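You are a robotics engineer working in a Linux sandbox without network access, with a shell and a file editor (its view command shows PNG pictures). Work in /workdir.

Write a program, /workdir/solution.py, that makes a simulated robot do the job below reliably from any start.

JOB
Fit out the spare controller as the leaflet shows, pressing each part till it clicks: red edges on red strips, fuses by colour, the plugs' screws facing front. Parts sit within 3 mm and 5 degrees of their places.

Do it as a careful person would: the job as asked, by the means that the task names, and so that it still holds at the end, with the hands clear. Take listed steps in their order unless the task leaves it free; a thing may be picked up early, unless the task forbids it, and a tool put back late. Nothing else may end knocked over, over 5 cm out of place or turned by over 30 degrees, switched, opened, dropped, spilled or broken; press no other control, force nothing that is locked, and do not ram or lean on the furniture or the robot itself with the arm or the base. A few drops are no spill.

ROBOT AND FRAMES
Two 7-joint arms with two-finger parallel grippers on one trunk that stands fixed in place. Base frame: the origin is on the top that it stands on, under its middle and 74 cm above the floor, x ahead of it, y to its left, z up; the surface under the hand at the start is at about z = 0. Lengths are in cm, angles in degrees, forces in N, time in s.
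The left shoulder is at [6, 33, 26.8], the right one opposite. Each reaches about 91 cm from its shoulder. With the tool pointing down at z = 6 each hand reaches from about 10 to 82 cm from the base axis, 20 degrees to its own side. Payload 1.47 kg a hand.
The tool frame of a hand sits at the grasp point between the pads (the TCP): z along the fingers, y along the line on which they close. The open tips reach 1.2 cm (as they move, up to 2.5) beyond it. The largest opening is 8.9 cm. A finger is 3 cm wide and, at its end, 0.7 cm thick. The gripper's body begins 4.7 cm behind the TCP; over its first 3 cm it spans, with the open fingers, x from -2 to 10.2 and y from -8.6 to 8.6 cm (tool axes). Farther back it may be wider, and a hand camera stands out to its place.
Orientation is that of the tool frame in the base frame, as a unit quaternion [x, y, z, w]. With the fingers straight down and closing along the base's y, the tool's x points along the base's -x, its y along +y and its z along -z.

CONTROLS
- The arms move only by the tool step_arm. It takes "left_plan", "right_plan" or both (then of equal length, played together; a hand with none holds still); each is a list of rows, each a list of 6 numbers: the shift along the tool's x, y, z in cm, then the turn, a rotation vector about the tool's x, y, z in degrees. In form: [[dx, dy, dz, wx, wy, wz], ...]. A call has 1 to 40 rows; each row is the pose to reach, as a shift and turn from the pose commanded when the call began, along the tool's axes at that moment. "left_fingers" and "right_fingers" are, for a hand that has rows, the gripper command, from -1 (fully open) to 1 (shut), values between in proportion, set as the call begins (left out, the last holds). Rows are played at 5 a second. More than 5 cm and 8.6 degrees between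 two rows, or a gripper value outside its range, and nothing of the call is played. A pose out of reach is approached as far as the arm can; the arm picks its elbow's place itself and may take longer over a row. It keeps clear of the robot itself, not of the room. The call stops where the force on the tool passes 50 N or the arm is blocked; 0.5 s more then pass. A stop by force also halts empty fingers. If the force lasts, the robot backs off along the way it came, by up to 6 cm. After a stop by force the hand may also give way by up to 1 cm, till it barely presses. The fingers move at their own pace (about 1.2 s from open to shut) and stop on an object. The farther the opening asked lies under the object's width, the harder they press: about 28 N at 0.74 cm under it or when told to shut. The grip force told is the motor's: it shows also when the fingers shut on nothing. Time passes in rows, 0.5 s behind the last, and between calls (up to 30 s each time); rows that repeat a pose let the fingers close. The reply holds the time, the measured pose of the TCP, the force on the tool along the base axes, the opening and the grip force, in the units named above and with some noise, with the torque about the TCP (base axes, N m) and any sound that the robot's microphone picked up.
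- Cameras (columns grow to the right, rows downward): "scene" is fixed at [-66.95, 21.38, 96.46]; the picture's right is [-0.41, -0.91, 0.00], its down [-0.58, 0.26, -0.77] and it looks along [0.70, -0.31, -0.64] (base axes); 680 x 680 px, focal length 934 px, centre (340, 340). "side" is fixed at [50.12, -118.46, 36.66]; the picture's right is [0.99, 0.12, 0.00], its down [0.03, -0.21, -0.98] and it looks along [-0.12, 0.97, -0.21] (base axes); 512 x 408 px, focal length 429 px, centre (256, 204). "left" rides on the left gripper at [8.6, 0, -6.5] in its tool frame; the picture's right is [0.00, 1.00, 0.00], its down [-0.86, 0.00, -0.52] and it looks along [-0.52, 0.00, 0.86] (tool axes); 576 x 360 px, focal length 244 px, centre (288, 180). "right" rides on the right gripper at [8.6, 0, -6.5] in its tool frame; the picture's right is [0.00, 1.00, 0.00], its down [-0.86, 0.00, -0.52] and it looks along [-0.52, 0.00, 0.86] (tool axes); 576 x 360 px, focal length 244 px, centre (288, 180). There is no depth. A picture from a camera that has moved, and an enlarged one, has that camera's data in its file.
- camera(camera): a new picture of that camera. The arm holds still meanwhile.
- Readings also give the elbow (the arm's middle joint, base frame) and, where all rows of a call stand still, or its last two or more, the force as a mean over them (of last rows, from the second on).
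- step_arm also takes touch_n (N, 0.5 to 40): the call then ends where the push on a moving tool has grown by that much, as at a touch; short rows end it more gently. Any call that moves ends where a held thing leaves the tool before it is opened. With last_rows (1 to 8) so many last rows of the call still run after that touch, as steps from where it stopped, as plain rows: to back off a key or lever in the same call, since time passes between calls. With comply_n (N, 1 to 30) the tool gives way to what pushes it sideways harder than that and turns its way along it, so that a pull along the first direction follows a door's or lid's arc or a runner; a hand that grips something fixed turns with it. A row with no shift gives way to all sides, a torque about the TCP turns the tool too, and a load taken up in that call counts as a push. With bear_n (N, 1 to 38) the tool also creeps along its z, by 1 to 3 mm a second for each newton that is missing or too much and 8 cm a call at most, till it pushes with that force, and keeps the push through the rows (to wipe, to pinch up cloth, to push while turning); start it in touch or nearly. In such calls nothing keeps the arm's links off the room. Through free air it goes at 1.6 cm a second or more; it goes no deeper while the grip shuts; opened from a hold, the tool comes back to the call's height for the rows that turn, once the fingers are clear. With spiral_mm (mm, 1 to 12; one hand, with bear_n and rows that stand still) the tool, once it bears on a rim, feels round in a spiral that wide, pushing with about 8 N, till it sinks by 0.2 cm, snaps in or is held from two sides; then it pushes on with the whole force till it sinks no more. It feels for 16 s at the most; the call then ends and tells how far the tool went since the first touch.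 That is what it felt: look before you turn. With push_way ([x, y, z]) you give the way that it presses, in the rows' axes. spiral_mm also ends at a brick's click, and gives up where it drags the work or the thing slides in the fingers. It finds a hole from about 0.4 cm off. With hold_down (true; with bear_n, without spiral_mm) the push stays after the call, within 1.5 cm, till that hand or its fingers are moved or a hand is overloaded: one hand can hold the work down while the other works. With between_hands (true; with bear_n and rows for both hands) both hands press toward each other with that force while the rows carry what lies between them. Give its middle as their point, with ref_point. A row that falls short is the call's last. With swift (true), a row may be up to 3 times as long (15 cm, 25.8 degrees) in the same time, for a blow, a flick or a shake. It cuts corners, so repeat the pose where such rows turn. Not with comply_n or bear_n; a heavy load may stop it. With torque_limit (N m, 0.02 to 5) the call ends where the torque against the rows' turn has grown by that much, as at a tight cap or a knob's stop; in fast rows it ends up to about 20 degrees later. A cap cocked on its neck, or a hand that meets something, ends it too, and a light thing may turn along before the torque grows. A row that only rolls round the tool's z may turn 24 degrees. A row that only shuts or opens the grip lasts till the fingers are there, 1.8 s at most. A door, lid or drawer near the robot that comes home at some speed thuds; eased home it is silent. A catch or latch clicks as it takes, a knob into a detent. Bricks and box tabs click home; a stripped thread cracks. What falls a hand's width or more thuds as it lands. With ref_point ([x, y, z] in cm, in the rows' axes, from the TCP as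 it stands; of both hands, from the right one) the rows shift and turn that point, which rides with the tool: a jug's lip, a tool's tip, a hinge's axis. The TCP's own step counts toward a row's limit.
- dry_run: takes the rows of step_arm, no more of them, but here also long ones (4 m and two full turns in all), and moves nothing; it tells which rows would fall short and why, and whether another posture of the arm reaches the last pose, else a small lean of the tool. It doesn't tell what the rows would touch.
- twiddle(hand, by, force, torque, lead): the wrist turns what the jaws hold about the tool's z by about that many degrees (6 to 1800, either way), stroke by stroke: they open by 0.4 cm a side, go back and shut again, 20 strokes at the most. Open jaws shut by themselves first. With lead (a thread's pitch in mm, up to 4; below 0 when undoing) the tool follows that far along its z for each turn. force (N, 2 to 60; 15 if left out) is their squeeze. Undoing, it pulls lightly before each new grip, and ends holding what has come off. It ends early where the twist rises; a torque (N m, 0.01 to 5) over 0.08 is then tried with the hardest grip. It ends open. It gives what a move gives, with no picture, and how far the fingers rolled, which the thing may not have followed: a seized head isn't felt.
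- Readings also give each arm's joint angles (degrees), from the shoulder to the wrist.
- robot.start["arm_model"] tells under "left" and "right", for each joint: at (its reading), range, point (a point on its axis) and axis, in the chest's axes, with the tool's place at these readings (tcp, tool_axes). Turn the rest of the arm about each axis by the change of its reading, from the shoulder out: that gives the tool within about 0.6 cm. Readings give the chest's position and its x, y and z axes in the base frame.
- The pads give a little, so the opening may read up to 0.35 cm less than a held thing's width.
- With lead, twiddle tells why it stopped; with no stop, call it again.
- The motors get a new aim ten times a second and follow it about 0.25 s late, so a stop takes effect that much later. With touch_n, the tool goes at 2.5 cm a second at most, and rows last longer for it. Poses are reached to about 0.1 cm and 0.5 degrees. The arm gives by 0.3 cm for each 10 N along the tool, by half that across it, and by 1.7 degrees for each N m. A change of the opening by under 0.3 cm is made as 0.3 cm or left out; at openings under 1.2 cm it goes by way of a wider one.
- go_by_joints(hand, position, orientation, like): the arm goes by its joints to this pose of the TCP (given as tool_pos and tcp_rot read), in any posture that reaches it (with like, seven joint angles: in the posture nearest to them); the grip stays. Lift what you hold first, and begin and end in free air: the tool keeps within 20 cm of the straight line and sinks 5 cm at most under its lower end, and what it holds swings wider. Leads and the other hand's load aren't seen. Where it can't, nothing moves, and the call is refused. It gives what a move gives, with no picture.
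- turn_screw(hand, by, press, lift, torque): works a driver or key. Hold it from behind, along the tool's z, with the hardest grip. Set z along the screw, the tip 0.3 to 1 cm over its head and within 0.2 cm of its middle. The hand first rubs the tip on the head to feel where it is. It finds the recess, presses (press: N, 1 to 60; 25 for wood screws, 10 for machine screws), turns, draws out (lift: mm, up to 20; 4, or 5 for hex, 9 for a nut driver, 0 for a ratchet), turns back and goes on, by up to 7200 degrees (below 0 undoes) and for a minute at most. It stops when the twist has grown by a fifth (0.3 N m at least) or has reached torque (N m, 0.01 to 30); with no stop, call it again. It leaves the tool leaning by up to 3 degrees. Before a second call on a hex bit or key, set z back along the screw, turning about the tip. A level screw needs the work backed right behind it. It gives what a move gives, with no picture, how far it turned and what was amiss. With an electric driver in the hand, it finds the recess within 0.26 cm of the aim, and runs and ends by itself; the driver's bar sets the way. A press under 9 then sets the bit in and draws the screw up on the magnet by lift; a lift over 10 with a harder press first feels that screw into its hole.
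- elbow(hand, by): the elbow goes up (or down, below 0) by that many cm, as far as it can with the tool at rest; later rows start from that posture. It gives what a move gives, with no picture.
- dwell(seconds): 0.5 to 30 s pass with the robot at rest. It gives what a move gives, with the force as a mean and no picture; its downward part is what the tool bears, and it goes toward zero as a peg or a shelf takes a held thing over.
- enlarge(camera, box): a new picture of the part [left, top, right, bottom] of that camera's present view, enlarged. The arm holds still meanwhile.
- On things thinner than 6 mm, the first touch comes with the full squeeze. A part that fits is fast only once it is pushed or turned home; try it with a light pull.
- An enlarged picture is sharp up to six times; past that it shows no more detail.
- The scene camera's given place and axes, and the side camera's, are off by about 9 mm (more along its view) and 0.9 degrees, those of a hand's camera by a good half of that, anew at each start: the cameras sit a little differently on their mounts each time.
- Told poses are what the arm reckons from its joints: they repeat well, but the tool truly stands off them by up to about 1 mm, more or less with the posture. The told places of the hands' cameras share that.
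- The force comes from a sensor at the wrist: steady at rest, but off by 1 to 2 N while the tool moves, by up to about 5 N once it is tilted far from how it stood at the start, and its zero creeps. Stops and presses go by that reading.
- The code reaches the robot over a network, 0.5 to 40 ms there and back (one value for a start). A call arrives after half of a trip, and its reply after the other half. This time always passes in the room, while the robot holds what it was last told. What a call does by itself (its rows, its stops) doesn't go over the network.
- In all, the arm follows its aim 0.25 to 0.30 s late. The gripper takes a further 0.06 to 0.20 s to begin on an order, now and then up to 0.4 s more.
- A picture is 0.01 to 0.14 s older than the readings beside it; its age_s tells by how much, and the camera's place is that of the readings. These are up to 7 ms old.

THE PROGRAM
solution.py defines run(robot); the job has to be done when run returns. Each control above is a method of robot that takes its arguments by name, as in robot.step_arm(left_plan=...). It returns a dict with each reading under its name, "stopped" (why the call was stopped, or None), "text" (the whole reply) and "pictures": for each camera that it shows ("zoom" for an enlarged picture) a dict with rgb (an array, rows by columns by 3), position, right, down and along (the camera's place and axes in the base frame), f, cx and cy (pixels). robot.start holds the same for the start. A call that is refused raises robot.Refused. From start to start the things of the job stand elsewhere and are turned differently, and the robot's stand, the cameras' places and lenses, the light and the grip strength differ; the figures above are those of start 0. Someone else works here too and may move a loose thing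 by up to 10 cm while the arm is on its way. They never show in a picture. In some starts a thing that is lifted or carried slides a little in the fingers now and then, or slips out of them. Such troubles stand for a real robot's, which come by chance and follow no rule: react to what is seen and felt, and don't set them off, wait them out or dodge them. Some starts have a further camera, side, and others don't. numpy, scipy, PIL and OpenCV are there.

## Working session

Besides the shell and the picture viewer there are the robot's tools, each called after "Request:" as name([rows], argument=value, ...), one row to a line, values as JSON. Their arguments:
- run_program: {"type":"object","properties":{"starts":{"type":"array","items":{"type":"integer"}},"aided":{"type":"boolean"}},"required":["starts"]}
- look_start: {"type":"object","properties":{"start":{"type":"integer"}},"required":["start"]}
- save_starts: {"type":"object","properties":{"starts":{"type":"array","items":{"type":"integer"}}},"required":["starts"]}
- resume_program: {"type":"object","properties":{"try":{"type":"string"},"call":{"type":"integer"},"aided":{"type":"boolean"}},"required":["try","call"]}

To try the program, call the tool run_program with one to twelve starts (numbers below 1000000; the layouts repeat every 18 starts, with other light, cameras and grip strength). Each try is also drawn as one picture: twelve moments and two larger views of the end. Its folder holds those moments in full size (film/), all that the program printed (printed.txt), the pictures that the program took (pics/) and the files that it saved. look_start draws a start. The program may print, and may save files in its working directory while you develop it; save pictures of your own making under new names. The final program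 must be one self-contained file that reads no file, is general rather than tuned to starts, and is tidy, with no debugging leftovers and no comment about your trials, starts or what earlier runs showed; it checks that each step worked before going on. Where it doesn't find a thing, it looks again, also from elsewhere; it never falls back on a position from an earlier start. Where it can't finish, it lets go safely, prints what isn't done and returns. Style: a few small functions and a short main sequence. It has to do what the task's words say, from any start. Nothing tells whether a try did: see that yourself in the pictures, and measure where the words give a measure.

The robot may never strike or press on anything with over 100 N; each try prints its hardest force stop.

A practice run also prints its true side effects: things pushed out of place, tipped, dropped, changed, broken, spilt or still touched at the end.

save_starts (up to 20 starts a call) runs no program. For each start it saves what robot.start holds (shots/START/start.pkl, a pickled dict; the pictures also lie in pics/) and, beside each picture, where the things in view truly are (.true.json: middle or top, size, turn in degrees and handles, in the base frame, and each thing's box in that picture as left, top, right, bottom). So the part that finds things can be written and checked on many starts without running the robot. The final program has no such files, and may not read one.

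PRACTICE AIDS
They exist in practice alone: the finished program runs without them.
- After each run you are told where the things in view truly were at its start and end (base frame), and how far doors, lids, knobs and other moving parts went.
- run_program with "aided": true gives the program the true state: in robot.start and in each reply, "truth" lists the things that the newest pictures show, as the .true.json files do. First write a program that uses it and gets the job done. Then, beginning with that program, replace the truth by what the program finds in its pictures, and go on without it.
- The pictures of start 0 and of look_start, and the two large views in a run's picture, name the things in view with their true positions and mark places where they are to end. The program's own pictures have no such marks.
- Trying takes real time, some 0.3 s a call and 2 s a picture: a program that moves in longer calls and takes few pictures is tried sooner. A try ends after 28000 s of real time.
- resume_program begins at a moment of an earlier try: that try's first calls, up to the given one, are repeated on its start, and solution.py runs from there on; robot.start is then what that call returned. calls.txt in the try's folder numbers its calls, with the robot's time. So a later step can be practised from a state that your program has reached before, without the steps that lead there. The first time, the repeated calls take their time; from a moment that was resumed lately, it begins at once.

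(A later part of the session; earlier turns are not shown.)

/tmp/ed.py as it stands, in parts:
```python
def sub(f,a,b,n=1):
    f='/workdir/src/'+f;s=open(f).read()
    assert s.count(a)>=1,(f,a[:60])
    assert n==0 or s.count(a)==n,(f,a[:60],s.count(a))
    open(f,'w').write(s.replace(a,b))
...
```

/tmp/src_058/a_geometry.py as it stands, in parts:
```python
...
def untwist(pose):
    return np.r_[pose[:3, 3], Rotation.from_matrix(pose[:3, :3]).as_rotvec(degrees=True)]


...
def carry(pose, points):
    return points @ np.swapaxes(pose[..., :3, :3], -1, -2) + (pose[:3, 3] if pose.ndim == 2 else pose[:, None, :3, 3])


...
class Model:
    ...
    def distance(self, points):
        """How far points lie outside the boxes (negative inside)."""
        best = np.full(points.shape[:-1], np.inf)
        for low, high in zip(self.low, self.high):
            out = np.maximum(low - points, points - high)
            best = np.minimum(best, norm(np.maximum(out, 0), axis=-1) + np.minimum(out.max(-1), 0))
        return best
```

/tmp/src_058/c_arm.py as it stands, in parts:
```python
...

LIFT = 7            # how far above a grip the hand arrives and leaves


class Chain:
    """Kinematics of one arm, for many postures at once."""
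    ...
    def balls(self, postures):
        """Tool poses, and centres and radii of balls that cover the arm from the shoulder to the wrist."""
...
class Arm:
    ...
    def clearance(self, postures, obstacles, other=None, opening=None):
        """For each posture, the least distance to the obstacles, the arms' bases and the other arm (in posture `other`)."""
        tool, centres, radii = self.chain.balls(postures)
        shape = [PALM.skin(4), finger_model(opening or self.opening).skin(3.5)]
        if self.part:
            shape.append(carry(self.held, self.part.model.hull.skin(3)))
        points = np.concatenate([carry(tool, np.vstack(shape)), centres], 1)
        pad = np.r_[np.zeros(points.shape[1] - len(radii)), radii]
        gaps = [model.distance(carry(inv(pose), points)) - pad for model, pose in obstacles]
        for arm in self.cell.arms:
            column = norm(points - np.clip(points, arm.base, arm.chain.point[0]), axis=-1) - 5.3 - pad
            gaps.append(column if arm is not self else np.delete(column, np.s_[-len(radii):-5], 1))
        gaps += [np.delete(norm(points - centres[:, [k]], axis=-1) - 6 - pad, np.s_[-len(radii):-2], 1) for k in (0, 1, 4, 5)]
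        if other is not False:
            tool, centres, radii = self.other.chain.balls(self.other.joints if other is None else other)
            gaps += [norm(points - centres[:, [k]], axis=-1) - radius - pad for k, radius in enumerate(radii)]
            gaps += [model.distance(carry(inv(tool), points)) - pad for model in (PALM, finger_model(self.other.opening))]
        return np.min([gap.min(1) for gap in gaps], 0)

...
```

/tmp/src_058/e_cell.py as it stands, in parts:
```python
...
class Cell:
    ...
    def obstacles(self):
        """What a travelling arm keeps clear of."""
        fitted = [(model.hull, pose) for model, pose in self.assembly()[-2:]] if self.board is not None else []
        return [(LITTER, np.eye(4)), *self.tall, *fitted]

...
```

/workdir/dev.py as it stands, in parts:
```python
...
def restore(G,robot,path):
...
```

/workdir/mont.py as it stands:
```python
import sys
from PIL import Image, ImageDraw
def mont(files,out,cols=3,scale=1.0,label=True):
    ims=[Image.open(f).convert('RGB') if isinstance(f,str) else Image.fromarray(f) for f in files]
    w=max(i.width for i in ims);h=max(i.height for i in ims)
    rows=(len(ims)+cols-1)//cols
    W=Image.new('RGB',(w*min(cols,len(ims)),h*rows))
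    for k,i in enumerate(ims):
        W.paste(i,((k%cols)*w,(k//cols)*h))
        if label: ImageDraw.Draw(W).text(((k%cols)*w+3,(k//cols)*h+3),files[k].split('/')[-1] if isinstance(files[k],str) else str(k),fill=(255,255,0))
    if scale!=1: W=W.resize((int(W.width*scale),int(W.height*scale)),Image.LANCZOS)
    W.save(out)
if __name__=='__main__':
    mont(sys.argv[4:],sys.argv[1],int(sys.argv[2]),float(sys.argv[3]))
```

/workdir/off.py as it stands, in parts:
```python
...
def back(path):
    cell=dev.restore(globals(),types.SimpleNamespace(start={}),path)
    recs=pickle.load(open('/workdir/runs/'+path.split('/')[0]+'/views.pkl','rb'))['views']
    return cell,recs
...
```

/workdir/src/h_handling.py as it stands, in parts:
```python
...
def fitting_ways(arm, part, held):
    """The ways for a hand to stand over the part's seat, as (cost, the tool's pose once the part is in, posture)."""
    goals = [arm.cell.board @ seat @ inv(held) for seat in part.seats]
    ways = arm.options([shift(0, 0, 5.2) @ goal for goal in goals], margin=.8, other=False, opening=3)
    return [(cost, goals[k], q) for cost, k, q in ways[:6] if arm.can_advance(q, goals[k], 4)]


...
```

```bash
cd /workdir && cat src/h_handling.py
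```

```text
# ---------------------------------------------------------------- picking, passing and fitting

STILL = [[0] * 6]


def tilt(tool):
    return np.degrees(np.arccos(np.clip(-tool[2, 2], -1, 1)))


def backed(tool, height):
    """The tool drawn back along its fingers till it is that much higher."""
    return tool @ shift(0, 0, height / tool[2, 2])


def measure(arm, part, pose, spread, views, at_controller):
    """A part's pose, within `spread` along and about the tool's axes: as the first picture shows it, or against the controller."""
    cell, model, pivot = arm.cell, part.model, arm.pose
    pivot[:3, 3] = carry(pose, model.middle)
    hands = [(finger_model(arm.opening), arm.pose) for arm in cell.arms]

    def about(values):
        return pivot @ twist(values) @ inv(pivot)

    def sights(values):
        slide, *errors = values.reshape(-1, 6)
        listed = []
        for view, error in zip(views, errors):
            eye = inv(view.pose) @ about(error)
            part, fingers = (model, eye @ about(slide) @ pose), [(m, eye @ about(slide * [0, 1, 0, 0, 0, 0]) @ p) for m, p in hands]
            board, *fitted = [(m, eye @ p) for m, p in cell.assembly()]
            listed.append((view, *part, fingers + [board, *fitted] * at_controller))
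            listed += [(view, *board, [part, *fingers, *fitted])] * at_controller
        return listed

    looseness = [[.12] * 3 + [.15] * 3 if at_controller or k else [.01] * 6 for k in range(len(views))]
    values, shares = fit(sights, np.r_[spread, np.ravel(looseness)], (30, 18, 10, 5, 3, 3))
    dev.P('track', values.reshape(-1, 6).round(2).tolist(), shares)  # dev
    dev.overlay(sights(values), outline, 'track')  # dev
    return about(values[:6]) @ pose if shares[0] > .3 else None


def track(arm, views, at_controller=False):
    """Brings up to date where the held part sits in the fingers."""
    pose = measure(arm, arm.part, arm.pose @ arm.held, [.3, .15, .15, 1.5, 4, 1.5], views, at_controller)
    if pose is None:
        raise Trouble(f"the {arm.part.name} isn't where it should be in the fingers")
    arm.held = inv(arm.pose) @ pose
    if len(arm.part.seats) == 1:
        margin = facing(views, arm.part.model, pose, [(finger_model(hand.opening), hand.pose) for hand in arm.cell.arms] + arm.cell.assembly())
        dev.P('facing', arm.part.name, len(views), at_controller, '%.3f' % margin)  # dev
        if margin < -.15 and at_controller:
            arm.held = arm.held @ turn("z", 180)
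            raise Trouble(f"the {arm.part.name} faces the wrong way")


def fitting_ways(arm, part, held):
    """The ways for a hand to stand over the part's seat, as (cost, the tool's pose once the part is in, posture)."""
    goals = [arm.cell.board @ seat @ inv(held) for seat in part.seats]
    ways = arm.options([shift(0, 0, 5.2) @ goal for goal in goals], margin=.8, other=False, opening=3)
    return [(cost, goals[k], q) for cost, k, q in ways[:6] if arm.can_advance(q, goals[k], 4)]


def hands_gap(giver, giver_width, taker, taker_width):
    """The room between the fingers of two hands in these poses; 0 if the grippers' bodies come close."""
    one, two = [(PALM, finger_model(round(width + 1.2, 1), .6)) for width in (giver_width, taker_width)]
    gaps = [[a.distance(carry(inv(giver) @ taker, b.skin(1.5 if b is PALM else .4))).min() for a in one] for b in two]
    return gaps[1][1] * (min(gaps[0] + gaps[1][:1]) > .8)


def taking_grips(giver, part, held, width, gap=.35):
    """The grips by which the other hand can take a part over and fit it, as (cost, grip)."""
    grips = [grip for grip in part.top if hands_gap(inv(held), width, grip.tool @ shift(0, 0, -.25), grip.width) > gap]
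    ways = [(grip, fitting_ways(giver.other, part, inv(grip.tool))) for grip in grips]
    return sorted(((grip.cost + way[0][0], grip) for grip, way in ways if way), key=lambda pair: pair[0])


def finger_room(cell, tool, width, cluttered):
    """How much wider than the part the fingers have room to be on the bench; 0 if too little."""
    for spare in (1.4, 1, .6):
        points = carry(tool, np.vstack([finger_model(round(width + spare, 1), spare / 2 - .2).skin(.35), PALM.skin(1.5)]))
        low = points[points[:, 2] < 7]
        touches = (all(shape.distance(carry(inv(pose), low + [0, 0, .16])).min() < .12 for shape in (model.hull, model)) for model, pose in cell.assembly())
        if low[:, 2].min() > -.3 and not cluttered(low) and not any(touches):
            return spare
    return 0


def pinch(model, tips):
    """The middle and width of what fingers close on, with their tips at a pose in the model's frame, and a cost; or None.

    It costs to cover little of the part, to bear on pins, and to close on a width that a small error would change.
    """
    def between_pads(shape, at_sides, at_tips):
        x, y, z = carry(inv(tips), shape.skin(.15)).T
        return y[(abs(x) < 1.55 + at_sides) & (z < at_tips)]

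    surely, maybe = between_pads(model.body, -.25, -.25), between_pads(model, .12, .12)
    if not len(surely) or not 1 < np.ptp(maybe) < min(FULL_OPENING - 2, np.ptp(between_pads(model, -.25, -.1)) + .5):
        return None
    cost = 3 * (1 - len(surely) / len(model.body.skin(.15))) + 3 * (np.ptp(maybe) - np.ptp(surely) > .2)
    return (maybe.max() + maybe.min()) / 2, np.ptp(maybe), cost


def loose_grips(cell, part, pose):
    """Grips that only serve to shift a part, the best first: across any fairly level axis, askew, leaning, off its middle or high up."""
    middle, corners, floor, grips = carry(pose, part.model.middle), carry(pose, part.model.corners), cell.floor(.15), []
    usual = [abs(grip.tool[:3, 1]).argmax() for grip in part.top + part.low]
    slopes = np.degrees(np.arcsin(np.clip(pose[2, :3], -1, 1)))
    for axis, skew, cant, lean in itertools.product(np.flatnonzero(abs(slopes) < 37), row(5, 18), row(3, 15), row(9, 13)):
        level = shift(*middle[:2], 0) @ turn("z", heading(pose[:3, axis]) + 90 + skew)
        slant = turn("x", cant - slopes[axis]) @ turn("y", lean) @ DOWN
        span = round(min(np.ptp(corners @ (level @ slant)[:3, 1]), FULL_OPENING - 2) + .6, 1)
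        fingers = finger_model(span, .1).skin(.35) - [0, 0, tip_length(span)]
        for aside in row(11, .36):
            tips = level @ shift(aside, 0, 0) @ slant
            points = carry(tips, fingers[fingers[:, 2] > -3])
            lowest = (floor(points) - points[:, 2]).max()
            for lift in {max(lowest, height - points[:, 2].min()) for height in (middle[2] - .8, corners[:, 2].max() - .9)}:
                pads = inv(pose) @ shift(0, 0, lift) @ tips
                centre, width, cost = pinch(part.model, pads) or (0, 0, 0)
                cost += tilt(tips) / 25 + abs(cant) / 10 + abs(skew) / 15 + abs(aside) / 3 + (axis not in usual)
                grips += [Grip(pads @ shift(0, centre, -tip_length(width)) @ turn("z", flip), width, cost) for flip in (0, 180) if width]
    return sorted(grips, key=lambda grip: grip.cost + cell.random.random() * cell.setbacks)


def picking_ways(cell, part, pose, cluttered, grips):
    """The ways to pick a part up by one of the grips, as (cost, arm, grip, opening, posture), the best first."""
    spares = [finger_room(cell, pose @ grip.tool, grip.width, cluttered) for grip in grips]
    roomy = [(grip, grip.width + spare, grip.cost + 2 * (1.4 - spare)) for grip, spare in zip(grips, spares) if spare]
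    if not roomy:
        return []
    (grips, openings, costs), ways = zip(*roomy), []
    for arm in cell.arms:
        postures = {}
        for cost, k, q in arm.options([backed(pose @ grip.tool, LIFT) for grip in grips], costs, .8, False, min(openings)):
            if k not in postures and len(postures) < 8 and arm.can_advance(q, pose @ grips[k].tool, openings[k]):
                postures[k] = cost, q
        for k, (cost, q) in postures.items():
            grip, held = grips[k], inv(grips[k].tool)
            onward = fitting_ways(arm, part, held) if grip in part.top else taking_grips(arm, part, held, grip.width) if grip in part.low else [[0]]
            ways += [(cost + way[0], arm, grip, openings[k], q) for way in onward[:1]]
    return sorted(ways, key=lambda way: way[0])


def grasp(arm, part, pose, grip):
    """From above the grip, checks that the part is still there, goes down, shuts the fingers on it and lifts it."""
    arm.move(backed(pose @ grip.tool, 4.5))
    view = arm.picture(carry(pose, part.model.middle), 1.5 + 1.5 * norm(part.model.size))
    dev.keep(view, 'hover', part=part.name, pose=pose)  # dev
    others = [(finger_model(arm.opening), arm.pose), *arm.cell.assembly()]
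    seen, share = settle([view], part.model, pose, [.2, .2, .03, 1, 1, 3], others, (20, 10, 5, 3, 3))
    dev.P('hover', arm.side, untwist(inv(pose) @ seen).round(2), 'share %.2f' % share, 'tilt %.0f' % tilt(arm.pose))  # dev
    if share < .33:
        raise Trouble(f"the {part.name} is no longer where it was")
    corners = carry(seen @ grip.tool, finger_model(grip.width).corners)
    lowest = (corners[:, 2] - np.minimum(arm.cell.floor()(corners), PCB_TOP)).min()
    tool = shift(0, 0, max(0, -lowest)) @ seen @ grip.tool
    loose = grip not in part.top + part.low
    arm.line_up(backed(tool, 2.5))
    if lowest < .12:
        arm.move(backed(tool, -.35), pace=.25, touch_n=2)
        dev.P('table at', carry(arm.pose, finger_model(arm.opening).corners)[:, 2].min())  # dev
        arm.move(shift(0, 0, .02 if loose else .07) @ arm.target)
    else:
        arm.move(tool, pace=.5, touch_n=4)
    if norm((tool - arm.pose)[:3, 3]) > .4:
        raise Trouble(f"the fingers met something beside the {part.name}")
    leeway = .35 * grip.width if loose else .3
    arm.fingers(grip.width - leeway - .5)
    dev.P('grasp', arm.opening, grip.width, arm.read('finger_force'), arm.read('wrist_force'))  # dev
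    if abs(arm.opening - grip.width + .1) > leeway:
        arm.fingers(grip.width + .7)
        raise Trouble(f"the fingers missed the {part.name}")
    arm.fingers(0)
    held = inv(arm.pose) @ seen
    if loose and not arm.move(backed(arm.target, 1), pace=.4, touch_n=8):
        arm.fingers(grip.width + .7)
        raise Trouble(f"the {part.name} is caught")
    arm.part, arm.held = part, held
    arm.cell.forget(carry(seen, part.model.middle))
    arm.move(backed(tool, LIFT), pace=1.5)


def free_places(cell, radius):
    """Places on the bench, handy for both arms, that lay bare that far round."""
    room, places = cell.room[::3, ::3].ravel(), BENCH[::3, ::3].reshape(-1, 3)
    for sighting in cell.sightings:
        room = np.minimum(room, norm(places - sighting.place, axis=1) - 1)
    room = np.minimum(room, np.min([model.distance(carry(inv(pose), places + [0, 0, 10])) - 5 for model, pose in cell.tall], 0))
    awkward = sum(abs(norm(places - hand.base, axis=1) - 42) ** 2 / 200 for hand in cell.arms) + np.maximum(0, radius + 3 - room)
    return [places[k] for k in np.argsort(awkward) if room[k] > radius][:12]


def put_down(arm, former=None):
    """Sets the held part down on a free place: lying as in its former pose, or else as suits the hand."""
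    cell, part = arm.cell, arm.part
    rests = part.rests if former is None else [part.model.lying(former)]
    tool = min((rest @ inv(arm.held) for rest in rests), key=tilt)
    radius = norm(part.model.size[:2]) / 2 + 2.5
    for place in free_places(cell, radius):
        goals = [shift(*place) @ turn("z", angle) @ tool for angle in range(0, 360, 30)]
        ways = arm.options([shift(0, 0, LIFT) @ goal for goal in goals], other=False)
        goal = next((goals[k] for _, k, q in ways[:6] if arm.can_advance(q, goals[k], arm.opening + 1.5) and arm.go(q)), None)
        if goal is None:
            continue
        view = arm.picture()
        disc = place + np.array([p for p in itertools.product(row(9, radius / 4), row(9, radius / 4), [0]) if norm(p) <= radius])
        hand = [(m, inv(view.pose) @ p) for m, p in ((finger_model(arm.opening), arm.pose), (part.model.hull, arm.pose @ arm.held))]
        shown = cast(hand, view.rays(view.project(disc)))[0] > 100
        dev.P('put down', place, (view.lookup(~view.bench, disc) & shown).sum(), shown.sum())  # dev
        if (view.lookup(~view.bench, disc) & shown).sum() > 4:
            continue
        arm.move(shift(0, 0, 2) @ goal)
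        arm.move(shift(0, 0, -.7) @ goal, pace=.3, touch_n=2.5)
        arm.part = None
        arm.fingers(min(arm.opening + 1.5, FULL_OPENING))
        arm.move(backed(arm.target, LIFT), pace=1.5)
        cell.expect(part, place)
        return
    raise Trouble(f"there is no place to put the {part.name} down")


def take(part, pose, ways):
    """Picks the part up in the first of the ways that a hand can get to. Returns that arm and its grip, or None."""
    dev.P('ways', ['%.1f %s %s %.1f' % (c, a.side[0], 'top' if g in part.top else 'low' if g in part.low else 'loose', o - g.width) for c, a, g, o, q in ways][:4])  # dev
    for _, arm, grip, opening, posture in ways[:8]:
        arm.fingers(opening)
        if arm.go(posture):
            grasp(arm, part, pose, grip)
            return arm, grip
    return None, None


def relocate(cell, part, pose, cluttered):
    """Moves a part to a free place. False if no hand can get at it."""
    grips = loose_grips(cell, part, pose)
    for first in range(0, len(grips), 200):
        arm, _ = take(part, pose, picking_ways(cell, part, pose, cluttered, grips[first:first + 200]))
        if arm:
            put_down(arm, pose)
            return True
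    return False


def make_room(cell, part, pose):
    """Moves away a loose part that lies close beside this one. False if there is none that can be moved."""
    middle = carry(pose, part.model.middle)
    kinds = {(other.colour, other.area): other for other in cell.parts if not other.fitted and other is not part}
    for other in kinds.values():
        reach = 4 + other.model.size[0] / 2
        spots = [place for colour, place, _ in cell.sightings if colour == other.colour and 1 < norm((place - middle)[:2]) < reach]
        found = inspect(cell, other, spots[-1]) if spots else None
        if found and norm(carry(found[0], other.model.middle) - middle) > 1 and relocate(cell, other, *found):
            cell.expect(part, middle)
            return True
    return False


def pick(cell, part):
    """Picks the part up so that it can be fitted; if it lies badly for that, moves it to a better place first."""
    for _ in range(4):
        pose, cluttered = locate(cell, part)
        grips = [grip for grip in part.top + part.low if tilt(pose @ grip.tool) < 33]
        arm, grip = take(part, pose, picking_ways(cell, part, pose, cluttered, grips))
        if arm:
            return arm if grip in part.top else hand_over(arm)
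        if not relocate(cell, part, pose, cluttered) and not make_room(cell, part, pose):
            break
    raise Trouble(f"no hand can get at the {part.name}")


def meetings(giver, grip):
    """Postures in which the hands can pass the held part, as (cost, giver's posture, taker's posture), the best first."""
    cell, taker, rng = giver.cell, giver.other, np.random.default_rng(0)
    poses = np.tile(np.eye(4), (6000, 1, 1))
    poses[:, :3, :3] = Rotation.from_quat(rng.normal(size=(6000, 4))).as_matrix()
    poses[:, :3, 3] = rng.uniform((18, -22, 10), (42, 22, 16), (6000, 3))
    costs = np.maximum(0, 16 - norm(poses[:, :2, 3] - cell.board[:2, 3], axis=1)) / 8 + poses[:, 2, 3] / 10
    tools = poses @ inv(giver.held), poses @ grip.tool @ shift(0, 0, -3.5)
    for arm, tool in zip((giver, taker), tools):
        easy = tool[:, :3, 3] - arm.base - [0, 0, 45]
        costs += 3 * (1 - (tool[:, :3, 2] * easy).sum(1) / norm(easy, axis=1))
    found = []
    for chosen in np.argsort(costs)[:160].reshape(4, -1):
        for cost, k, q in giver.options(tools[0][chosen], costs[chosen], 2, other=False):
            if len(found) < 4 and all(chosen[k] != way[3] for way in found):
                found += [(cost + extra, q, p, chosen[k]) for extra, _, p in taker.options([tools[1][chosen[k]]], other=q, opening=grip.width + 1.2)[:1]
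                          if taker.can_advance(p, poses[chosen[k]] @ grip.tool, 4)]
        if found:
            break
    return sorted(found, key=lambda way: way[0])


def hand_over(giver):
    """Passes the held part to the other hand, which takes it by its top; returns that arm."""
    taker, part, width = giver.other, giver.part, giver.opening
    for _, grip in taking_grips(giver, part, giver.held, width) or taking_grips(giver, part, giver.held, width, .2):
        taker.fingers(grip.width + 1.2)
        if any(giver.go(q) and taker.travel(p) for _, q, p, _ in meetings(giver, grip)):
            break
    else:
        raise Trouble(f"the hands find no way to pass the {part.name}")
    middle = carry(giver.pose @ giver.held, part.model.middle)
    track(giver, [arm.picture(middle, 2.5 + norm(part.model.size)) for arm in (taker, giver)])
    shallower = [grip.tool @ shift(0, 0, -back) for back in (0, .1, .2, .3, .4)]
    tool = next((tool for tool in shallower if hands_gap(inv(giver.held), width, tool, grip.width) > .18), None)
    if tool is None:
        raise Trouble(f"too little of the {part.name} stands out of the fingers")
    pose = giver.pose @ giver.held
    taker.move(pose @ tool @ shift(0, 0, -1.6))
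    taker.move(pose @ tool, pace=.4, touch_n=3)
    if norm((pose @ tool - taker.pose)[:3, 3]) > .25:
        raise Trouble("the hands met")
    held = inv(taker.pose) @ pose
    taker.fingers(0)
    dev.P('take', taker.opening, grip.width, taker.read('wrist_force'), giver.read('wrist_force'), untwist(inv(grip.tool) @ tool))  # dev
    if abs(taker.opening - grip.width + .1) > .3:
        raise Trouble(f"the other hand missed the {part.name}")
    taker.part, taker.held, giver.part = part, held, None
    giver.fingers(width + 1.2)
    giver.move(giver.target @ shift(0, 0, -6), pace=1.5)
    return taker
```

```bash
cd /workdir && cat src/i_fitting.py; cat build.py dev.py off.py t5.py o.sh brief.sh
```

```text
# ---------------------------------------------------------------- fitting a part

ROCKING = [[0, 0, 0, *1.6 * turn("z", 60 * k)[:3, 0]] for k in range(24)] + STILL * 4      # walks tight pins in


def focus(part, seat):
    """The point that the cameras look at while a part goes in."""
    return carry(seat, part.model.middle * [1, 1, 0] + [0, 0, part.depth + .45])


def watch(arm, seat):
    """Brings the other hand's camera to where it sees the held part's foot over the seat. Returns the arms that see it."""
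    part, hover = arm.part, shift(0, 0, arm.part.depth + .45) @ seat
    foot = carry(hover, part.model.corners[part.model.corners[:, 2] < part.depth + .1])
    screens = [(model, hover @ inv(arm.held)) for model in (PALM, finger_model(arm.opening))] + arm.cell.assembly()
    sides = heading(arm.pose[:3, 0]) + np.array([0, 30, -30, 55, -55, 125, -125, 150, -150])
    arm.other.fingers(FULL_OPENING)
    watching = arm.other.aim(focus(part, seat), 28, (35, 42), sides, (0, 90, 180, 270), lambda camera: 6 * hidden(screens, camera, foot))
    dev.P('watch', watching, 'hidden %.2f' % (hidden(screens, arm.other.pose @ CAMERA, foot)), 'own %.2f' % (hidden(screens, hover @ inv(arm.held) @ CAMERA, foot)), 'bearing %.0f' % ((heading((arm.other.pose @ CAMERA)[:3, 2]) - sides[0] + 180) % 360 - 180))  # dev
    return [arm, arm.other] if watching else [arm]


def bear(arm, force, rows=STILL * 7, **options):
    """Pushes straight down, giving way to the sides unless told otherwise."""
    arm.step(rows, bear_n=force, push_way=(-arm.pose[2, :3]).tolist(), **options or dict(comply_n=1))
    dev.P('  bear', force, int(rows is ROCKING), options, untwist(inv(arm.cell.board) @ arm.pose @ (arm.held if arm.part else np.eye(4)))[:3].round(2), arm.read('wrist_force'), 't=%.0f' % arm.cell.state['time'])  # dev


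def press(arm, forces):
    """Pushes harder and harder till the part clicks, then once more."""
    for force in forces:
        bear(arm, force)
        if arm.cell.clicked:
            bear(arm, force)
            break


def seat_views(eyes, part, seat):
    return [eye.picture(focus(part, seat), 3 + norm(part.model.size)) for eye in eyes]


def work_in(arm, rim, spiral):
    """Pushes the held part in from the tool's height `rim`; rocks it if it is tight, and feels round if it stays up. True if it is in."""
    def sunk(depth):
        return arm.cell.clicked or arm.pose[2, 3] < rim - depth

    bear(arm, 5)
    bear(arm, 15)
    for force in (13, 15, 17):
        if force == 15 and not sunk(.2):
            bear(arm, 11, spiral_mm=spiral)
        if not sunk(arm.part.depth - .2):
            bear(arm, force, ROCKING, comply_n=2)
    return sunk(.2)


def enter(arm, eyes, seat):
    """Lines the held part up over its seat and works it in. Raises Trouble if it stays on the rim."""
    part = arm.part
    rim = shift(0, 0, part.depth) @ seat
    for spiral in (2, 3, 4):
        for _ in range(2):
            arm.move(shift(0, 0, .45) @ rim @ inv(arm.held))
            track(arm, seat_views(eyes, part, seat), at_controller=True)
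        dev.checkpoint(arm.cell, part, 'hover')  # dev
        tool = rim @ inv(arm.held)
        arm.line_up(shift(0, 0, .2) @ tool)
        dev.P('lined', untwist(inv(seat) @ arm.pose @ arm.held).round(2), 'rim', part.depth, 'seat', untwist(inv(arm.cell.board) @ seat)[:3])  # dev
        if work_in(arm, tool[2, 3], spiral):
            return
        arm.rise(1)
    raise Trouble(f"the {part.name} doesn't go into its socket")


def press_on_top(arm, part, pose):
    """Presses with the finger tips on the part; on a long part they stand apart, to keep it level."""
    tool = shift(*carry(pose, part.pad)) @ turn("z", heading(arm.pose[:3, 1]) - 90) @ DOWN @ shift(0, 0, -tip_length(part.span))
    arm.fingers(part.span)
    arm.line_up(shift(0, 0, 1.2) @ tool)
    arm.move(shift(0, 0, -.5) @ tool, pace=.2, touch_n=3)
    press(arm, (22,) if arm.cell.clicked else (15, 22, 28, 33, 38))
    bear(arm, 2)
    arm.rise(5)
    arm.fingers(FULL_OPENING / 2 + 1)


def drive_home(arm, eyes, part, seat):
    """Looks at a part that the hand has left in its socket, and presses it till it has clicked and sits flush."""
    for tries_left in (3, 2, 1, 0):
        pose = measure(arm, part, shift(0, 0, .3 * part.depth * (not arm.cell.clicked)) @ seat, [.05, .05, .2, 5, 5, 1], seat_views(eyes, part, seat), True)
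        if pose is None:
            break
        proud = (carry(pose, part.model.corners) - carry(seat, part.model.corners))[:, 2]
        dev.P('seated', untwist(inv(seat) @ pose).round(2), 'proud %.2f' % proud.max(), arm.cell.clicked)  # dev
        if arm.cell.clicked and proud.max() < .17 or proud.min() > part.depth - .1 or not tries_left:
            break
        press_on_top(arm, part, pose)
    dev.P('FITTED', part.name, arm.cell.clicked, 't=%.0f' % arm.cell.state['time'])  # dev
    part.fitted = arm.cell.clicked
    if not part.fitted:
        part.left_at = pose
        raise Trouble(f"the {part.name} didn't click")


def fit_part(arm):
    """Takes the held part to its seat and presses it till it clicks."""
    cell, part = arm.cell, arm.part
    goal = next((goal for _, goal, posture in fitting_ways(arm, part, arm.held) if arm.go(posture)), None)
    if goal is None:
        raise Trouble(f"the hand finds no way to the seat of the {part.name}")
    seat, cell.clicked = goal @ arm.held, False
    track(arm, [arm.picture(carry(arm.pose @ arm.held, part.model.middle), 3 + norm(part.model.size))])
    arm.move(shift(0, 0, part.depth + 1.5) @ seat @ inv(arm.held))
    eyes = watch(arm, seat)
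    enter(arm, eyes, seat)
    press(arm, (15,) if cell.clicked else part.pushes)
    bear(arm, 2)
    arm.part = None
    arm.fingers(arm.opening + 1)
    arm.rise(5)
    drive_home(arm, eyes, part, seat)


# ---------------------------------------------------------------- the job

def clear_hands(cell):
    """Gets the hands out of a step that failed, and sets down what they hold."""
    for arm in sorted(cell.arms, key=lambda arm: arm.part is not None):
        if not arm.part:
            arm.fingers(min(arm.opening + 1, FULL_OPENING))
        if arm.pose[2, 3] < LIFT + 3 and tilt(arm.pose) < 50:
            arm.rise()
        elif not arm.part and arm.other.part and norm((arm.pose - arm.other.pose)[:3, 3]) < 12:
            arm.move(arm.target @ shift(0, 0, -5))
        if arm.part:
            put_down(arm)


def uncover(cell, bridge):
    """Moves the fan bridge away if it stands astride the controller or right beside it."""
    pose, cluttered = locate(cell, bridge)
    gap = CONTROLLER.hull.distance(carry(inv(cell.board) @ pose, bridge.model.skin(1)) * [1, 1, 0]).min()
    if gap < 1 and not relocate(cell, bridge, pose, cluttered):
        raise Trouble("no hand can get at the fan bridge")


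def install(cell, part):
    fit_part(pick(cell, part))


def persist(step, cell, part):
    """Does a step with a part; starts it over after a mishap."""
    for cell.setbacks in range(10):
        try:
            if cell.setbacks:
                clear_hands(cell)
            else:
                take_reference(cell)
            return step(cell, part)
        except (Trouble, cell.robot.Refused) as trouble:
            print(f"{part.name}: {trouble}")
            dev.P('TROUBLE', part.name, trouble, 't=%.0f' % cell.state['time'])  # dev
    raise Trouble(f"the {part.name} could not be handled")


def leave(cell):
    """Sets down what the hands still hold, and takes them clear of the work."""
    for cell.setbacks in range(4):
        try:
            clear_hands(cell)
            for arm in cell.arms:
                arm.park()
            return
        except Trouble as trouble:
            print(f"While leaving: {trouble}")


def run(robot):
    cell = Cell(robot)
    try:
        survey(cell)
        persist(uncover, cell, next(part for part in cell.parts if part.name == "fan bridge"))
        for part in cell.parts:
            dev.checkpoint(cell, part)  # dev
            persist(install, cell, part)
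    except Trouble as trouble:
        print(f"Stopped: {trouble}. Not fitted:", ", ".join(part.name for part in cell.parts if not part.fitted))
    finally:  # dev
        dev.save(board=cell.board)  # dev
    leave(cell)
import sys,glob,re
# python3 build.py [final] [extra files]
args=sys.argv[1:]
final='final' in args
extra=[a for a in args if a!='final']
files=sorted(glob.glob('/workdir/src/*.py'))+extra
text='\n\n\n'.join(open(f).read().strip('\n') for f in files)+'\n'
if final:
    text=''.join(l for l in text.splitlines(True) if not l.rstrip().endswith('# dev'))
else:
    text=text.replace('from scipy.spatial.transform import Rotation\n','from scipy.spatial.transform import Rotation\nimport sys; sys.path.insert(0,"/workdir"); import dev\n',1)
open('/workdir/solution.py','w').write(text)
compile(text,'solution.py','exec')
print(len(text.splitlines()),'lines')
import pickle,numpy as np,time,os
from PIL import Image
np.set_printoptions(precision=3,suppress=True,linewidth=200)
_f=None
TW=100
views=[]
def P(*a):
    global _f
    if _f is None: _f=open('dbg.txt','a')
    print(*a,file=_f,flush=True)
def keep(v,tag,**k):
    views.append(dict(tag=tag,rgb=v.rgb,f=v.f,centre=v.centre,told=v.told,tool=v.tool,side=v.arm.side,mount=v.arm.mount.copy(),opening=v.arm.opening,
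                      joints={a.side:a.joints for a in v.arm.cell.arms},truth=v.arm.cell.state.get('truth'),fitted=[p.fitted for p in v.arm.cell.parts],**k))
    return v
def save(name='views.pkl',**k): pickle.dump(dict(views=views,**k),open(name,'wb'))
def img(name,rgb): Image.fromarray(np.asarray(rgb,np.uint8)).save(name)
ncalls=0
last=[]
def trace(name,a,r):
    global ncalls;ncalls+=1
    extra=[l for l in r['text'].splitlines() if not l.startswith(('left','right','chest','time','truth','picture','Picture','stops so far')) and 'changed by as much' not in l] if name in('step_arm','go_by_joints') else []
    if extra: P('   ~',name,'#%d t=%.1f'%(ncalls,r['time']),[e[:TW] for e in extra])
    if 'passed its limit' in r['text'] or 'blocked' in r['text']:
        P('   BUMP',{k:np.round(v,1).tolist() if not isinstance(v,str) else v for k,v in a.items() if 'plan' not in k},[(k,r[k]) for k in r if 'joint' in k or 'tool_pos' in k or 'wrist_force' in k])
_n=0
def overlay(sights,outline,tag):
    global _n
    ims={}
    for v,m,T,o in sights:
        im=ims.setdefault(id(v),v.rgb.copy())
        for q in outline(v,m,T,o,4)[1]: im[int(round(q[1])),int(round(q[0]))]=(255,0,255)
    _n+=1
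    for k,im in enumerate(ims.values()): img('o%03d_%s_%d.png'%(_n,tag,k),im)
    P('   [o%03d]'%_n)

def checkpoint(cell,part,tag=''):
    if not tag: P('=====',part.name,'t=%.1f'%cell.state['time'],'cpu %.0f'%time.process_time())
    rel=cell.tall[1][0]
    if not os.path.exists('field.npy'): np.save('field.npy',rel.field.astype(np.float16))
    st={k:v for k,v in cell.start.items() if k not in('pictures','truth')}
    st['pictures']={k:dict(f=v['f'],shape=v['rgb'].shape) for k,v in cell.start['pictures'].items() if k in('left','right')}
    pickle.dump(dict(start=st,board=cell.board,arms=[(a.mount,a.balance,a.target,a.held,cell.parts.index(a.part) if a.part else None) for a in cell.arms],fitted=[p.fitted for p in cell.parts],
        room=cell.room,refs=[dict(rgb=v.rgb,f=v.f,centre=v.centre,told=v.told,side=v.arm.side,posture=v.posture) for v in [cell.reference] if v]*bool(tag),sightings=[tuple(s) for s in cell.sightings],time=cell.state['time'],ncalls=ncalls),open('ck%02d%s.pkl'%(cell.parts.index(part),tag),'wb'))
def restore(G,robot,path):
    d=pickle.load(open('/workdir/runs/'+path+'.pkl','rb'));run='/workdir/runs/'+path.split('/')[0]
    st=dict(d['start']);pics={k:dict(f=v['f'],rgb=np.zeros(v['shape'])) for k,v in st['pictures'].items()}
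    st.update(robot.start);st['pictures']=pics;robot.start=st
    cell=G['Cell'](robot);cell.board=d['board']
    global ncalls;ncalls=d['ncalls']
    rel=object.__new__(G['Relief']);rel.field=np.load(run+'/field.npy').astype(float);cell.tall.append((rel,cell.board))
    for p,f in zip(cell.parts,d['fitted']): p.fitted=f
    for a,(m,b,t,h,k) in zip(cell.arms,d['arms']): a.mount,a.balance,a.target,a.held,a.part=m,b,t,h,None if k is None else cell.parts[k]
    cell.sightings=[G['Sighting'](*s) for s in d['sightings']]
    def mk(r):
        t=r['told'];return G['View'](dict(rgb=r['rgb'],f=r['f'],cx=r['centre'][0]+.5,cy=r['centre'][1]+.5,position=t[:3,3],right=t[:3,0],down=t[:3,1],along=t[:3,2]),cell.arms[r['side']=='right'])
    if 'room' in d:
        cell.room=d['room']
        for r in d['refs']:
            v=mk(r);v.posture=r['posture'];cell.reference=v
    else:
        V=[mk(r) for r in pickle.load(open(run+'/views.pkl','rb'))['views'] if r['tag']=='survey'][:30]
        cell.room=G['ndimage'].distance_transform_edt(G['bare'](V,G['BENCH']))
    return cell
# offline helpers: load the built pieces and saved views
import glob,pickle,sys,types,numpy as np,cv2
sys.path.insert(0,'/workdir')
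import dev
from mont import mont
exec('\n\n'.join(open(f).read() for f in sorted(glob.glob('/workdir/src/*.py'))),globals())
def load(path,start=None,tag=None):
    d=pickle.load(open(path if path.endswith('pkl') else path+'/views.pkl','rb'))
    s=int(path.split('start')[-1].split('/')[0])%18
    st=pickle.load(open(f'/workdir/shots/{s}/start.pkl','rb'))
    cell=Cell(types.SimpleNamespace(start=st))
    out=[]
    for r in d['views']:
        if tag and r['tag']!=tag: continue
        arm=cell.arms[r['side']=='right'];arm.mount=r['mount']
        cell.state[arm.side+'_tool_pos']=r['tool'][:3,3];cell.state[arm.side+'_tcp_rot']=Rotation.from_matrix(r['tool'][:3,:3]).as_quat()
        cell.state[arm.side+'_opening']=r['opening']
        for k,q in r['joints'].items(): cell.state[k+'_joint angles']=q
        t=r['told']
        v=View(dict(rgb=r['rgb'],f=r['f'],cx=r['centre'][0]+.5,cy=r['centre'][1]+.5,position=t[:3,3],right=t[:3,0],down=t[:3,1],along=t[:3,2]),arm)
        v.rec=r;out.append(v)
    return cell,out,d
def draw(v,m,T,others=(),im=None,col=(255,0,255),sp=3,world=True):
    im=v.rgb.copy() if im is None else im
    if world: T=inv(v.pose)@T;others=[(a,inv(v.pose)@b) for a,b in others]
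    for p in outline(v,m,T,others,sp)[1]: im[int(round(p[1])),int(round(p[0]))]=col
    return im
def world(path='010_start0'):
    d=pickle.load(open(f'/workdir/runs/{path}/setup.pkl','rb'))
    st=dict(d['start']);cell=Cell(types.SimpleNamespace(start=st))
    cell.board=d['board'];cell.tall+=[(Model(m),p) for m,p in d['walls'][1:]]
    return cell
def back(path):
    cell=dev.restore(globals(),types.SimpleNamespace(start={}),path)
    recs=pickle.load(open('/workdir/runs/'+path.split('/')[0]+'/views.pkl','rb'))['views']
    return cell,recs
def view_of(cell,r):
    arm=cell.arms[r['side']=='right']
    cell.state[arm.side+'_tool_pos']=r['tool'][:3,3];cell.state[arm.side+'_tcp_rot']=Rotation.from_matrix(r['tool'][:3,:3]).as_quat()
    cell.state[arm.side+'_opening']=r['opening']
    for k,q in r['joints'].items(): cell.state[k+'_joint angles']=q
    t=r['told']
    return View(dict(rgb=r['rgb'],f=r['f'],cx=r['centre'][0]+.5,cy=r['centre'][1]+.5,position=t[:3,3],right=t[:3,0],down=t[:3,1],along=t[:3,2]),arm)
dev.P=print
from off import *
cell,recs=back('058_start54/ck09')
L=[r for r in recs if r.get('part')=='3-pole plug' and r['tag']!='again' and (norm(np.array(r['spot'][:2])-[6.5,-2.5])<3 if 'spot' in r else norm(r['pose'][:2,3]-[6.5,-2.5])<4)]
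pickle.dump(L,open('/tmp/p54.pkl','wb'))
fs=[]
for k,r in enumerate(L):
    print(k,r['tag'],r['side'],r['told'][:3,3].round(),untwist(r['pose']).round(1) if 'pose' in r else '')
    im=r['rgb']
    if 'pose' in r: im=draw(view_of(cell,r),cell.parts[9].model,r['pose'])
    dev.img('v/q%02d.png'%k,im)
#!/bin/bash
cd /workdir; export OMP_NUM_THREADS=1 OPENBLAS_NUM_THREADS=1; PYTHONPATH=$PYTHONPATH:/workdir python3 "$@"
#!/bin/bash
# brief.sh RUNPREFIX : one line per start + troubles
for d in /workdir/runs/$1_*; do echo "## $(basename $d) fitted $(grep -c '^FITTED.*True' $d/dbg.txt) spirals $(grep -c 'spiral_mm' $d/dbg.txt) putdowns $(grep -c '^put down' $d/dbg.txt)"; grep -e '^TROUBLE' -e BUMP -e '^FLIP' -e 'thud' -e 'left the tool' -e '^lookout' $d/dbg.txt | cut -c1-${W:-170} | uniq -w 60 | head -${N:-12}; grep -A12 Traceback $d/printed.txt | tail -6; done
```

```bash
cd /workdir && grep -n -B6 -A6 BUMP runs/058_start54/dbg.txt | cut -c1-420 | head -60; grep -l "hardest press\|leant" runs/*/dbg.txt; ls runs | tail -30; cat ed.py
```

```text
144-grasp 2.04 2.03 27.7 [-0.1  0.3  0.2]
145-track [[0.13, 0.02, -0.07, 0.57, -0.01, 0.11], [0.0, 0.0, -0.0, -0.0, -0.0, -0.0], [-0.01, -0.03, -0.03, 0.03, 0.03, 0.04]] [0.823 0.657]
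146-   [o006]
147-facing stepper driver 2 2 False 1.102
148-take 1.32 1.3 [-1.1 -1.4 -0.1] [-0.7  0.7  1.2] [0. 0. 0. 0. 0. 0.]
149-   ~ step_arm #183 t=277.9 ['the left forearm leant on something, up to 101 N', 'hardest press of base, trunk or arm so far: 99 N', 'stopped in row 6 (left hand): the arm was blocked (forearm on something outside); the commanded pose']
150:   BUMP {} [('left_tool_pos', [30.08, 10.25, 15.56]), ('left_wrist_force', [-1.4, 0.3, 1.4]), ('left_joint angles', [81.1, -47.1, -43.9, 166.8, 123.4, -4.6, 5.8]), ('right_tool_pos', [33.4, 3.03, 15.48]), ('right_wrist_force', [-0.5, -0.8, -0.4]), ('right_joint angles', [48.4, -7.8, -0.3, 146.9, 68.0, 25.8, -117.3]), ("left joints allow a turn about the tool's z of", [220.0, -240.0])]
151-   ~ go_by_joints #184 t=279.9 ['hardest press of base, trunk or arm so far: 99 N']
152-   ~ go_by_joints #185 t=281.6 ['hardest press of base, trunk or arm so far: 99 N']
153-   ~ go_by_joints #186 t=282.9 ['hardest press of base, trunk or arm so far: 99 N']
154-   ~ go_by_joints #187 t=287.6 ['hardest press of base, trunk or arm so far: 99 N']
155-track [[-0.11, 0.04, -0.07, -0.85, -0.28, -0.43], [-0.0, 0.0, -0.0, -0.0, -0.0, -0.0]] [0.896]
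156-   [o007]
--
868-   ~ step_arm #644 t=1103.4 ['hardest press of base, trunk or arm so far: 99 N']
869-   ~ step_arm #645 t=1105.3 ['hardest press of base, trunk or arm so far: 99 N']
870-  bear 15 0 {} [ 4.66 -3.84  6.06] [-1.2  0.3 15.2] t=1105
871-   ~ step_arm #646 t=1107.3 ['hardest press of base, trunk or arm so far: 99 N']
872-  bear 22 0 {} [ 4.75 -3.8   6.01] [-1.3  0.5 23.3] t=1107
873-   ~ step_arm #647 t=1108.3 ['heard: snap', 'hardest press of base, trunk or arm so far: 99 N', 'stopped in row 3 (right hand): the force on the tool passed its limit at 50 N (the readings are from']
874:   BUMP {'bear_n': 28, 'push_way': [0.0, -0.0, 1.0], 'comply_n': 1} [('left_tool_pos', [30.2, -7.89, 13.66]), ('left_wrist_force', [-1.6, 1.1, 1.2]), ('left_joint angles', [43.4, 7.2, -3.9, 139.5, 87.8, 56.1, 148.4]), ('right_tool_pos', [29.84, -23.37, 5.85]), ('right_wrist_force', [-0.7, 0.5, -0.5]), ('right_joint angles', [22.4, -22.3, -0.7, 171.4, 0.1, 30.5, -113.9]), ("right joints allow a turn about the tool
875-  bear 28 0 {} [ 4.73 -3.94  5.84] [-0.7  0.5 -0.5] t=1108
876-   ~ step_arm #648 t=1110.3 ['hardest press of base, trunk or arm so far: 99 N']
877-  bear 28 0 {} [ 4.77 -3.86  5.69] [-3.3 -0.1 29.3] t=1110
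878-   ~ step_arm #649 t=1112.3 ['hardest press of base, trunk or arm so far: 99 N']
879-  bear 2 0 {} [ 4.56 -4.31  5.75] [0.8 0.5 2.5] t=1112
880-   ~ step_arm #650 t=1113.8 ['hardest press of base, trunk or arm so far: 99 N']
runs/038_start22/dbg.txt
runs/058_start54/dbg.txt
045_start49
045_start50
045_start51
045_start52
045_start53
046_start46
047_start46
047_start50
048_start46
049_start46
050_start51
050_start53
051_start53
052_start53
053_start46
053_start48
053_start50
053_start52
054_start48
055_start48
056_start48
057_start50
058_start54
058_start55
058_start56
058_start57
058_start58
058_start59
058_start60
058_start61
def sub(f,a,b,n=1):
    f='/workdir/src/'+f;s=open(f).read()
    assert s.count(a)>=1,(f,a[:60])
    assert n==0 or s.count(a)==n,(f,a[:60],s.count(a))
    open(f,'w').write(s.replace(a,b))
def between(f,a,b,new):
    f='/workdir/src/'+f;s=open(f).read()
    i=s.index(a);j=s.index(b,i) if b else len(s)
    open(f,'w').write(s[:i]+new+s[j:])
```

```bash
cd /workdir && cat > /tmp/e1.py <<'EOF'
import sys;sys.path.insert(0,'/workdir')
from ed import *
sub('c_arm.py','''LIFT = 7            # how far above a grip the hand arrives and leaves
''','''LIFT = 7            # how far above a grip the hand arrives and leaves
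# Extra room from obstacles for each of Chain.balls: the elbow may swing by itself, and the shoulder stays where it is.
BERTH = np.array([-9, -9, 4, 4, -9, 0, 1, 3, 3, 2, 0, 0, 0, 0, 0, 0])
''')
sub('c_arm.py','''        gaps = [model.distance(carry(inv(pose), points)) - pad for model, pose in obstacles]
''','''        berth = np.r_[np.zeros(points.shape[1] - len(radii)), radii + BERTH]
        gaps = [model.distance(carry(inv(pose), points)) - berth for model, pose in obstacles]
''')
EOF
python3 /tmp/e1.py
cat > t7.py <<'EOF'
from off import *
import off
dev.P=lambda *a:None
cell,recs=back('058_start54/ck00')
arm=cell.arms[0]
q=np.array([81.1,-47.1,-43.9,166.8,123.4,-4.6,5.8])
tool,c,r=arm.chain.balls(q)
print(c[0].round(1),r)
for m,p in cell.tall: print((m.distance(carry(inv(p),c[0]))-r).round(1))
print(untwist(cell.board))
EOF
./o.sh t7.py
```

```text
[[ 1.1 32.2 26.8]
 [10.9 33.8 26.8]
 [ 2.2 48.2 53.1]
 [11.2 56.3 46. ]
 [ 5.3 37.3 30.8]
 [ 4.5 42.6 35.8]
 [ 3.7 47.9 40.8]
 [ 3.  52.1 44.8]
 [ 9.  47.9 47.5]
 [11.3 43.7 45.5]
 [13.6 39.4 43.5]
 [15.9 35.1 41.5]
 [18.9 29.3 38.8]
 [22.  23.6 36.1]
 [23.3 22.8 32.1]
 [23.3 27.3 29.4]] [7.  7.  7.  7.  7.5 7.5 7.5 7.5 7.5 7.5 7.5 6.  6.  6.  6.  5.5]
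[23.  26.1 38.3 47.7 27.8 32.7 37.6 41.8 38.5 35.  31.7 30.1 26.5 24.  24.4 28.1]
[ 6.2 12.  12.4  0.5  7.5  9.2  9.7  8.7  7.4  8.8 10.2 13.1 15.  16.9 16.5 13.8]
[ 29.282 -17.242   0.01   -0.044   0.043 -45.095]
```

```bash
cd /workdir && cat > t7.py <<'EOF'
from off import *
import off,os,time
dev.P=lambda *a:None
seen={}
for d in sorted(glob.glob('runs/0[45]*_start*/ck00.pkl')):
    n=d.split('/')[1]
    if os.path.exists('runs/%s/field.npy'%n) and n[:3] in('040','045','058'): seen[int(n.split('start')[1])%18]=n
B=off.BERTH.copy()
for lay,n in sorted(seen.items()):
    cell=dev.restore(off.__dict__,types.SimpleNamespace(start={}),n+'/ck00')
    print('layout',lay,n,untwist(cell.board).round(0))
    for b in (B*0,B):
        off.BERTH=b
        out=[]
        for arm in cell.arms:
            w=''.join(str(min(9,len(fitting_ways(arm,p,inv(p.top[0].tool)))+len(fitting_ways(arm,p,inv(p.top[1].tool))))) for p in cell.parts)
            shapes=((-48, 128, 100), (-42, 100, 120), (-35, 60, 80))
            spots = np.array([(bearing, lean, 0, elbow, 0, wrist, 0) for lean, elbow, wrist in shapes for bearing in (-15, -45, 15, 0, 40, -80, -120)])
            room=arm.clearance(spots,cell.obstacles(),False)
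            out.append('%s %s park %d/%d'%(arm.side[0],w,(room>.8).sum(),(room>5).sum()))
        print('    ',out)
EOF
./o.sh t7.py
```

```text
layout 0 058_start54 [ 29. -17.   0.  -0.   0. -45.]
     ['l 99999999999899 park 17/12', 'r 99999999999999 park 21/20']
     ['l 99988999999899 park 17/12', 'r 99999999999999 park 20/15']
layout 1 058_start55 [ 29. -13.   0.  -0.   0. -90.]
     ['l 99999999999899 park 21/20', 'r 99999999999999 park 21/20']
     ['l 99999998899899 park 21/15', 'r 99999999999999 park 20/15']
layout 2 058_start56 [ 26. -14.  -0.  -0.  -0. -45.]
     ['l 99999999999999 park 17/13', 'r 99999999999999 park 21/20']
     ['l 99999999998899 park 17/12', 'r 99999999999999 park 20/15']
layout 3 058_start57 [ 36. -24.   0.  -0.   0. -45.]
     ['l 99989899088999 park 17/3', 'r 99999999999999 park 21/20']
     ['l 88888449088899 park 17/10', 'r 99999999999999 park 20/15']
layout 4 058_start58 [ 29. -17.  -0.  -0.   0. -45.]
     ['l 99999999999899 park 17/14', 'r 99999999999999 park 21/20']
     ['l 98888999988899 park 17/12', 'r 99999999999999 park 20/15']
layout 5 058_start59 [ 29. -13.   0.  -0.   0. -90.]
     ['l 99999999999899 park 21/20', 'r 99999999999999 park 21/20']
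     ['l 99999998899899 park 20/15', 'r 99999999999999 park 21/15']
layout 6 058_start60 [ 29. -17.   0.  -0.   0. -45.]
     ['l 99999999999899 park 17/12', 'r 99999999999999 park 21/20']
     ['l 99988999988899 park 17/12', 'r 99999999999999 park 21/15']
layout 7 058_start61 [ 18.  -3.   0.  -0.   0. -90.]
     ['l 99999629999999 park 21/20', 'r 99999629999999 park 21/20']
     ['l 99999629999999 park 20/15', 'r 99999629999999 park 20/15']
layout 8 040_start44 [ 28. -13.   0.  -0.   0. -90.]
     ['l 99999999999899 park 21/20', 'r 99999999999999 park 21/20']
     ['l 99999998899899 park 20/15', 'r 99999999999999 park 20/15']
layout 9 040_start45 [ 28. -13.   0.  -0.   0. -90.]
     ['l 99999999999899 park 21/20', 'r 99999999999999 park 21/20']
     ['l 99999998899899 park 20/15', 'r 99999999999999 park 21/15']
layout 10 045_start46 [ 29. -13.   0.   0.   0. -90.]
     ['l 99999999999899 park 21/20', 'r 99999999999999 park 21/20']
     ['l 99999998899899 park 20/15', 'r 99999999999999 park 20/15']
layout 11 045_start47 [ 29. -13.  -0.  -0.   0. -90.]
     ['l 99999999999899 park 21/20', 'r 99999999999999 park 21/20']
     ['l 99999998899899 park 20/15', 'r 99999999999999 park 20/15']
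layout 12 045_start48 [ 33. -21.   0.  -0.   0. -45.]
     ['l 99999999998899 park 17/10', 'r 99999999999999 park 21/20']
     ['l 98888889998899 park 17/11', 'r 99999999999999 park 21/15']
layout 13 045_start49 [ 29. -13.   0.  -0.   0. -90.]
     ['l 99999999999899 park 21/20', 'r 99999999999999 park 21/20']
     ['l 99999998899899 park 20/15', 'r 99999999999999 park 20/15']
layout 14 045_start50 [ 22. -10.   0.  -0.   0. -45.]
     ['l 99999999999999 park 17/14', 'r 99999999999999 park 21/20']
     ['l 99999999999899 park 17/12', 'r 99999999999999 park 20/15']
layout 15 045_start51 [ 18.   7.   0.   0.   0. -90.]
     ['l 99999999999999 park 21/20', 'r 99999999999999 park 21/20']
     ['l 99999999999999 park 20/15', 'r 99999999999999 park 20/15']
layout 16 045_start52 [ 28. -13.  -0.  -0.   0. -90.]
     ['l 99999999999899 park 21/20', 'r 99999999999999 park 21/20']
     ['l 99999998899899 park 20/15', 'r 99999999999999 park 21/15']
layout 17 045_start53 [ 28. -13.  -0.  -0.   0. -90.]
     ['l 99999999999899 park 21/20', 'r 99999999999999 park 21/20']
     ['l 99999998899899 park 20/15', 'r 99999999999999 park 21/15']
```

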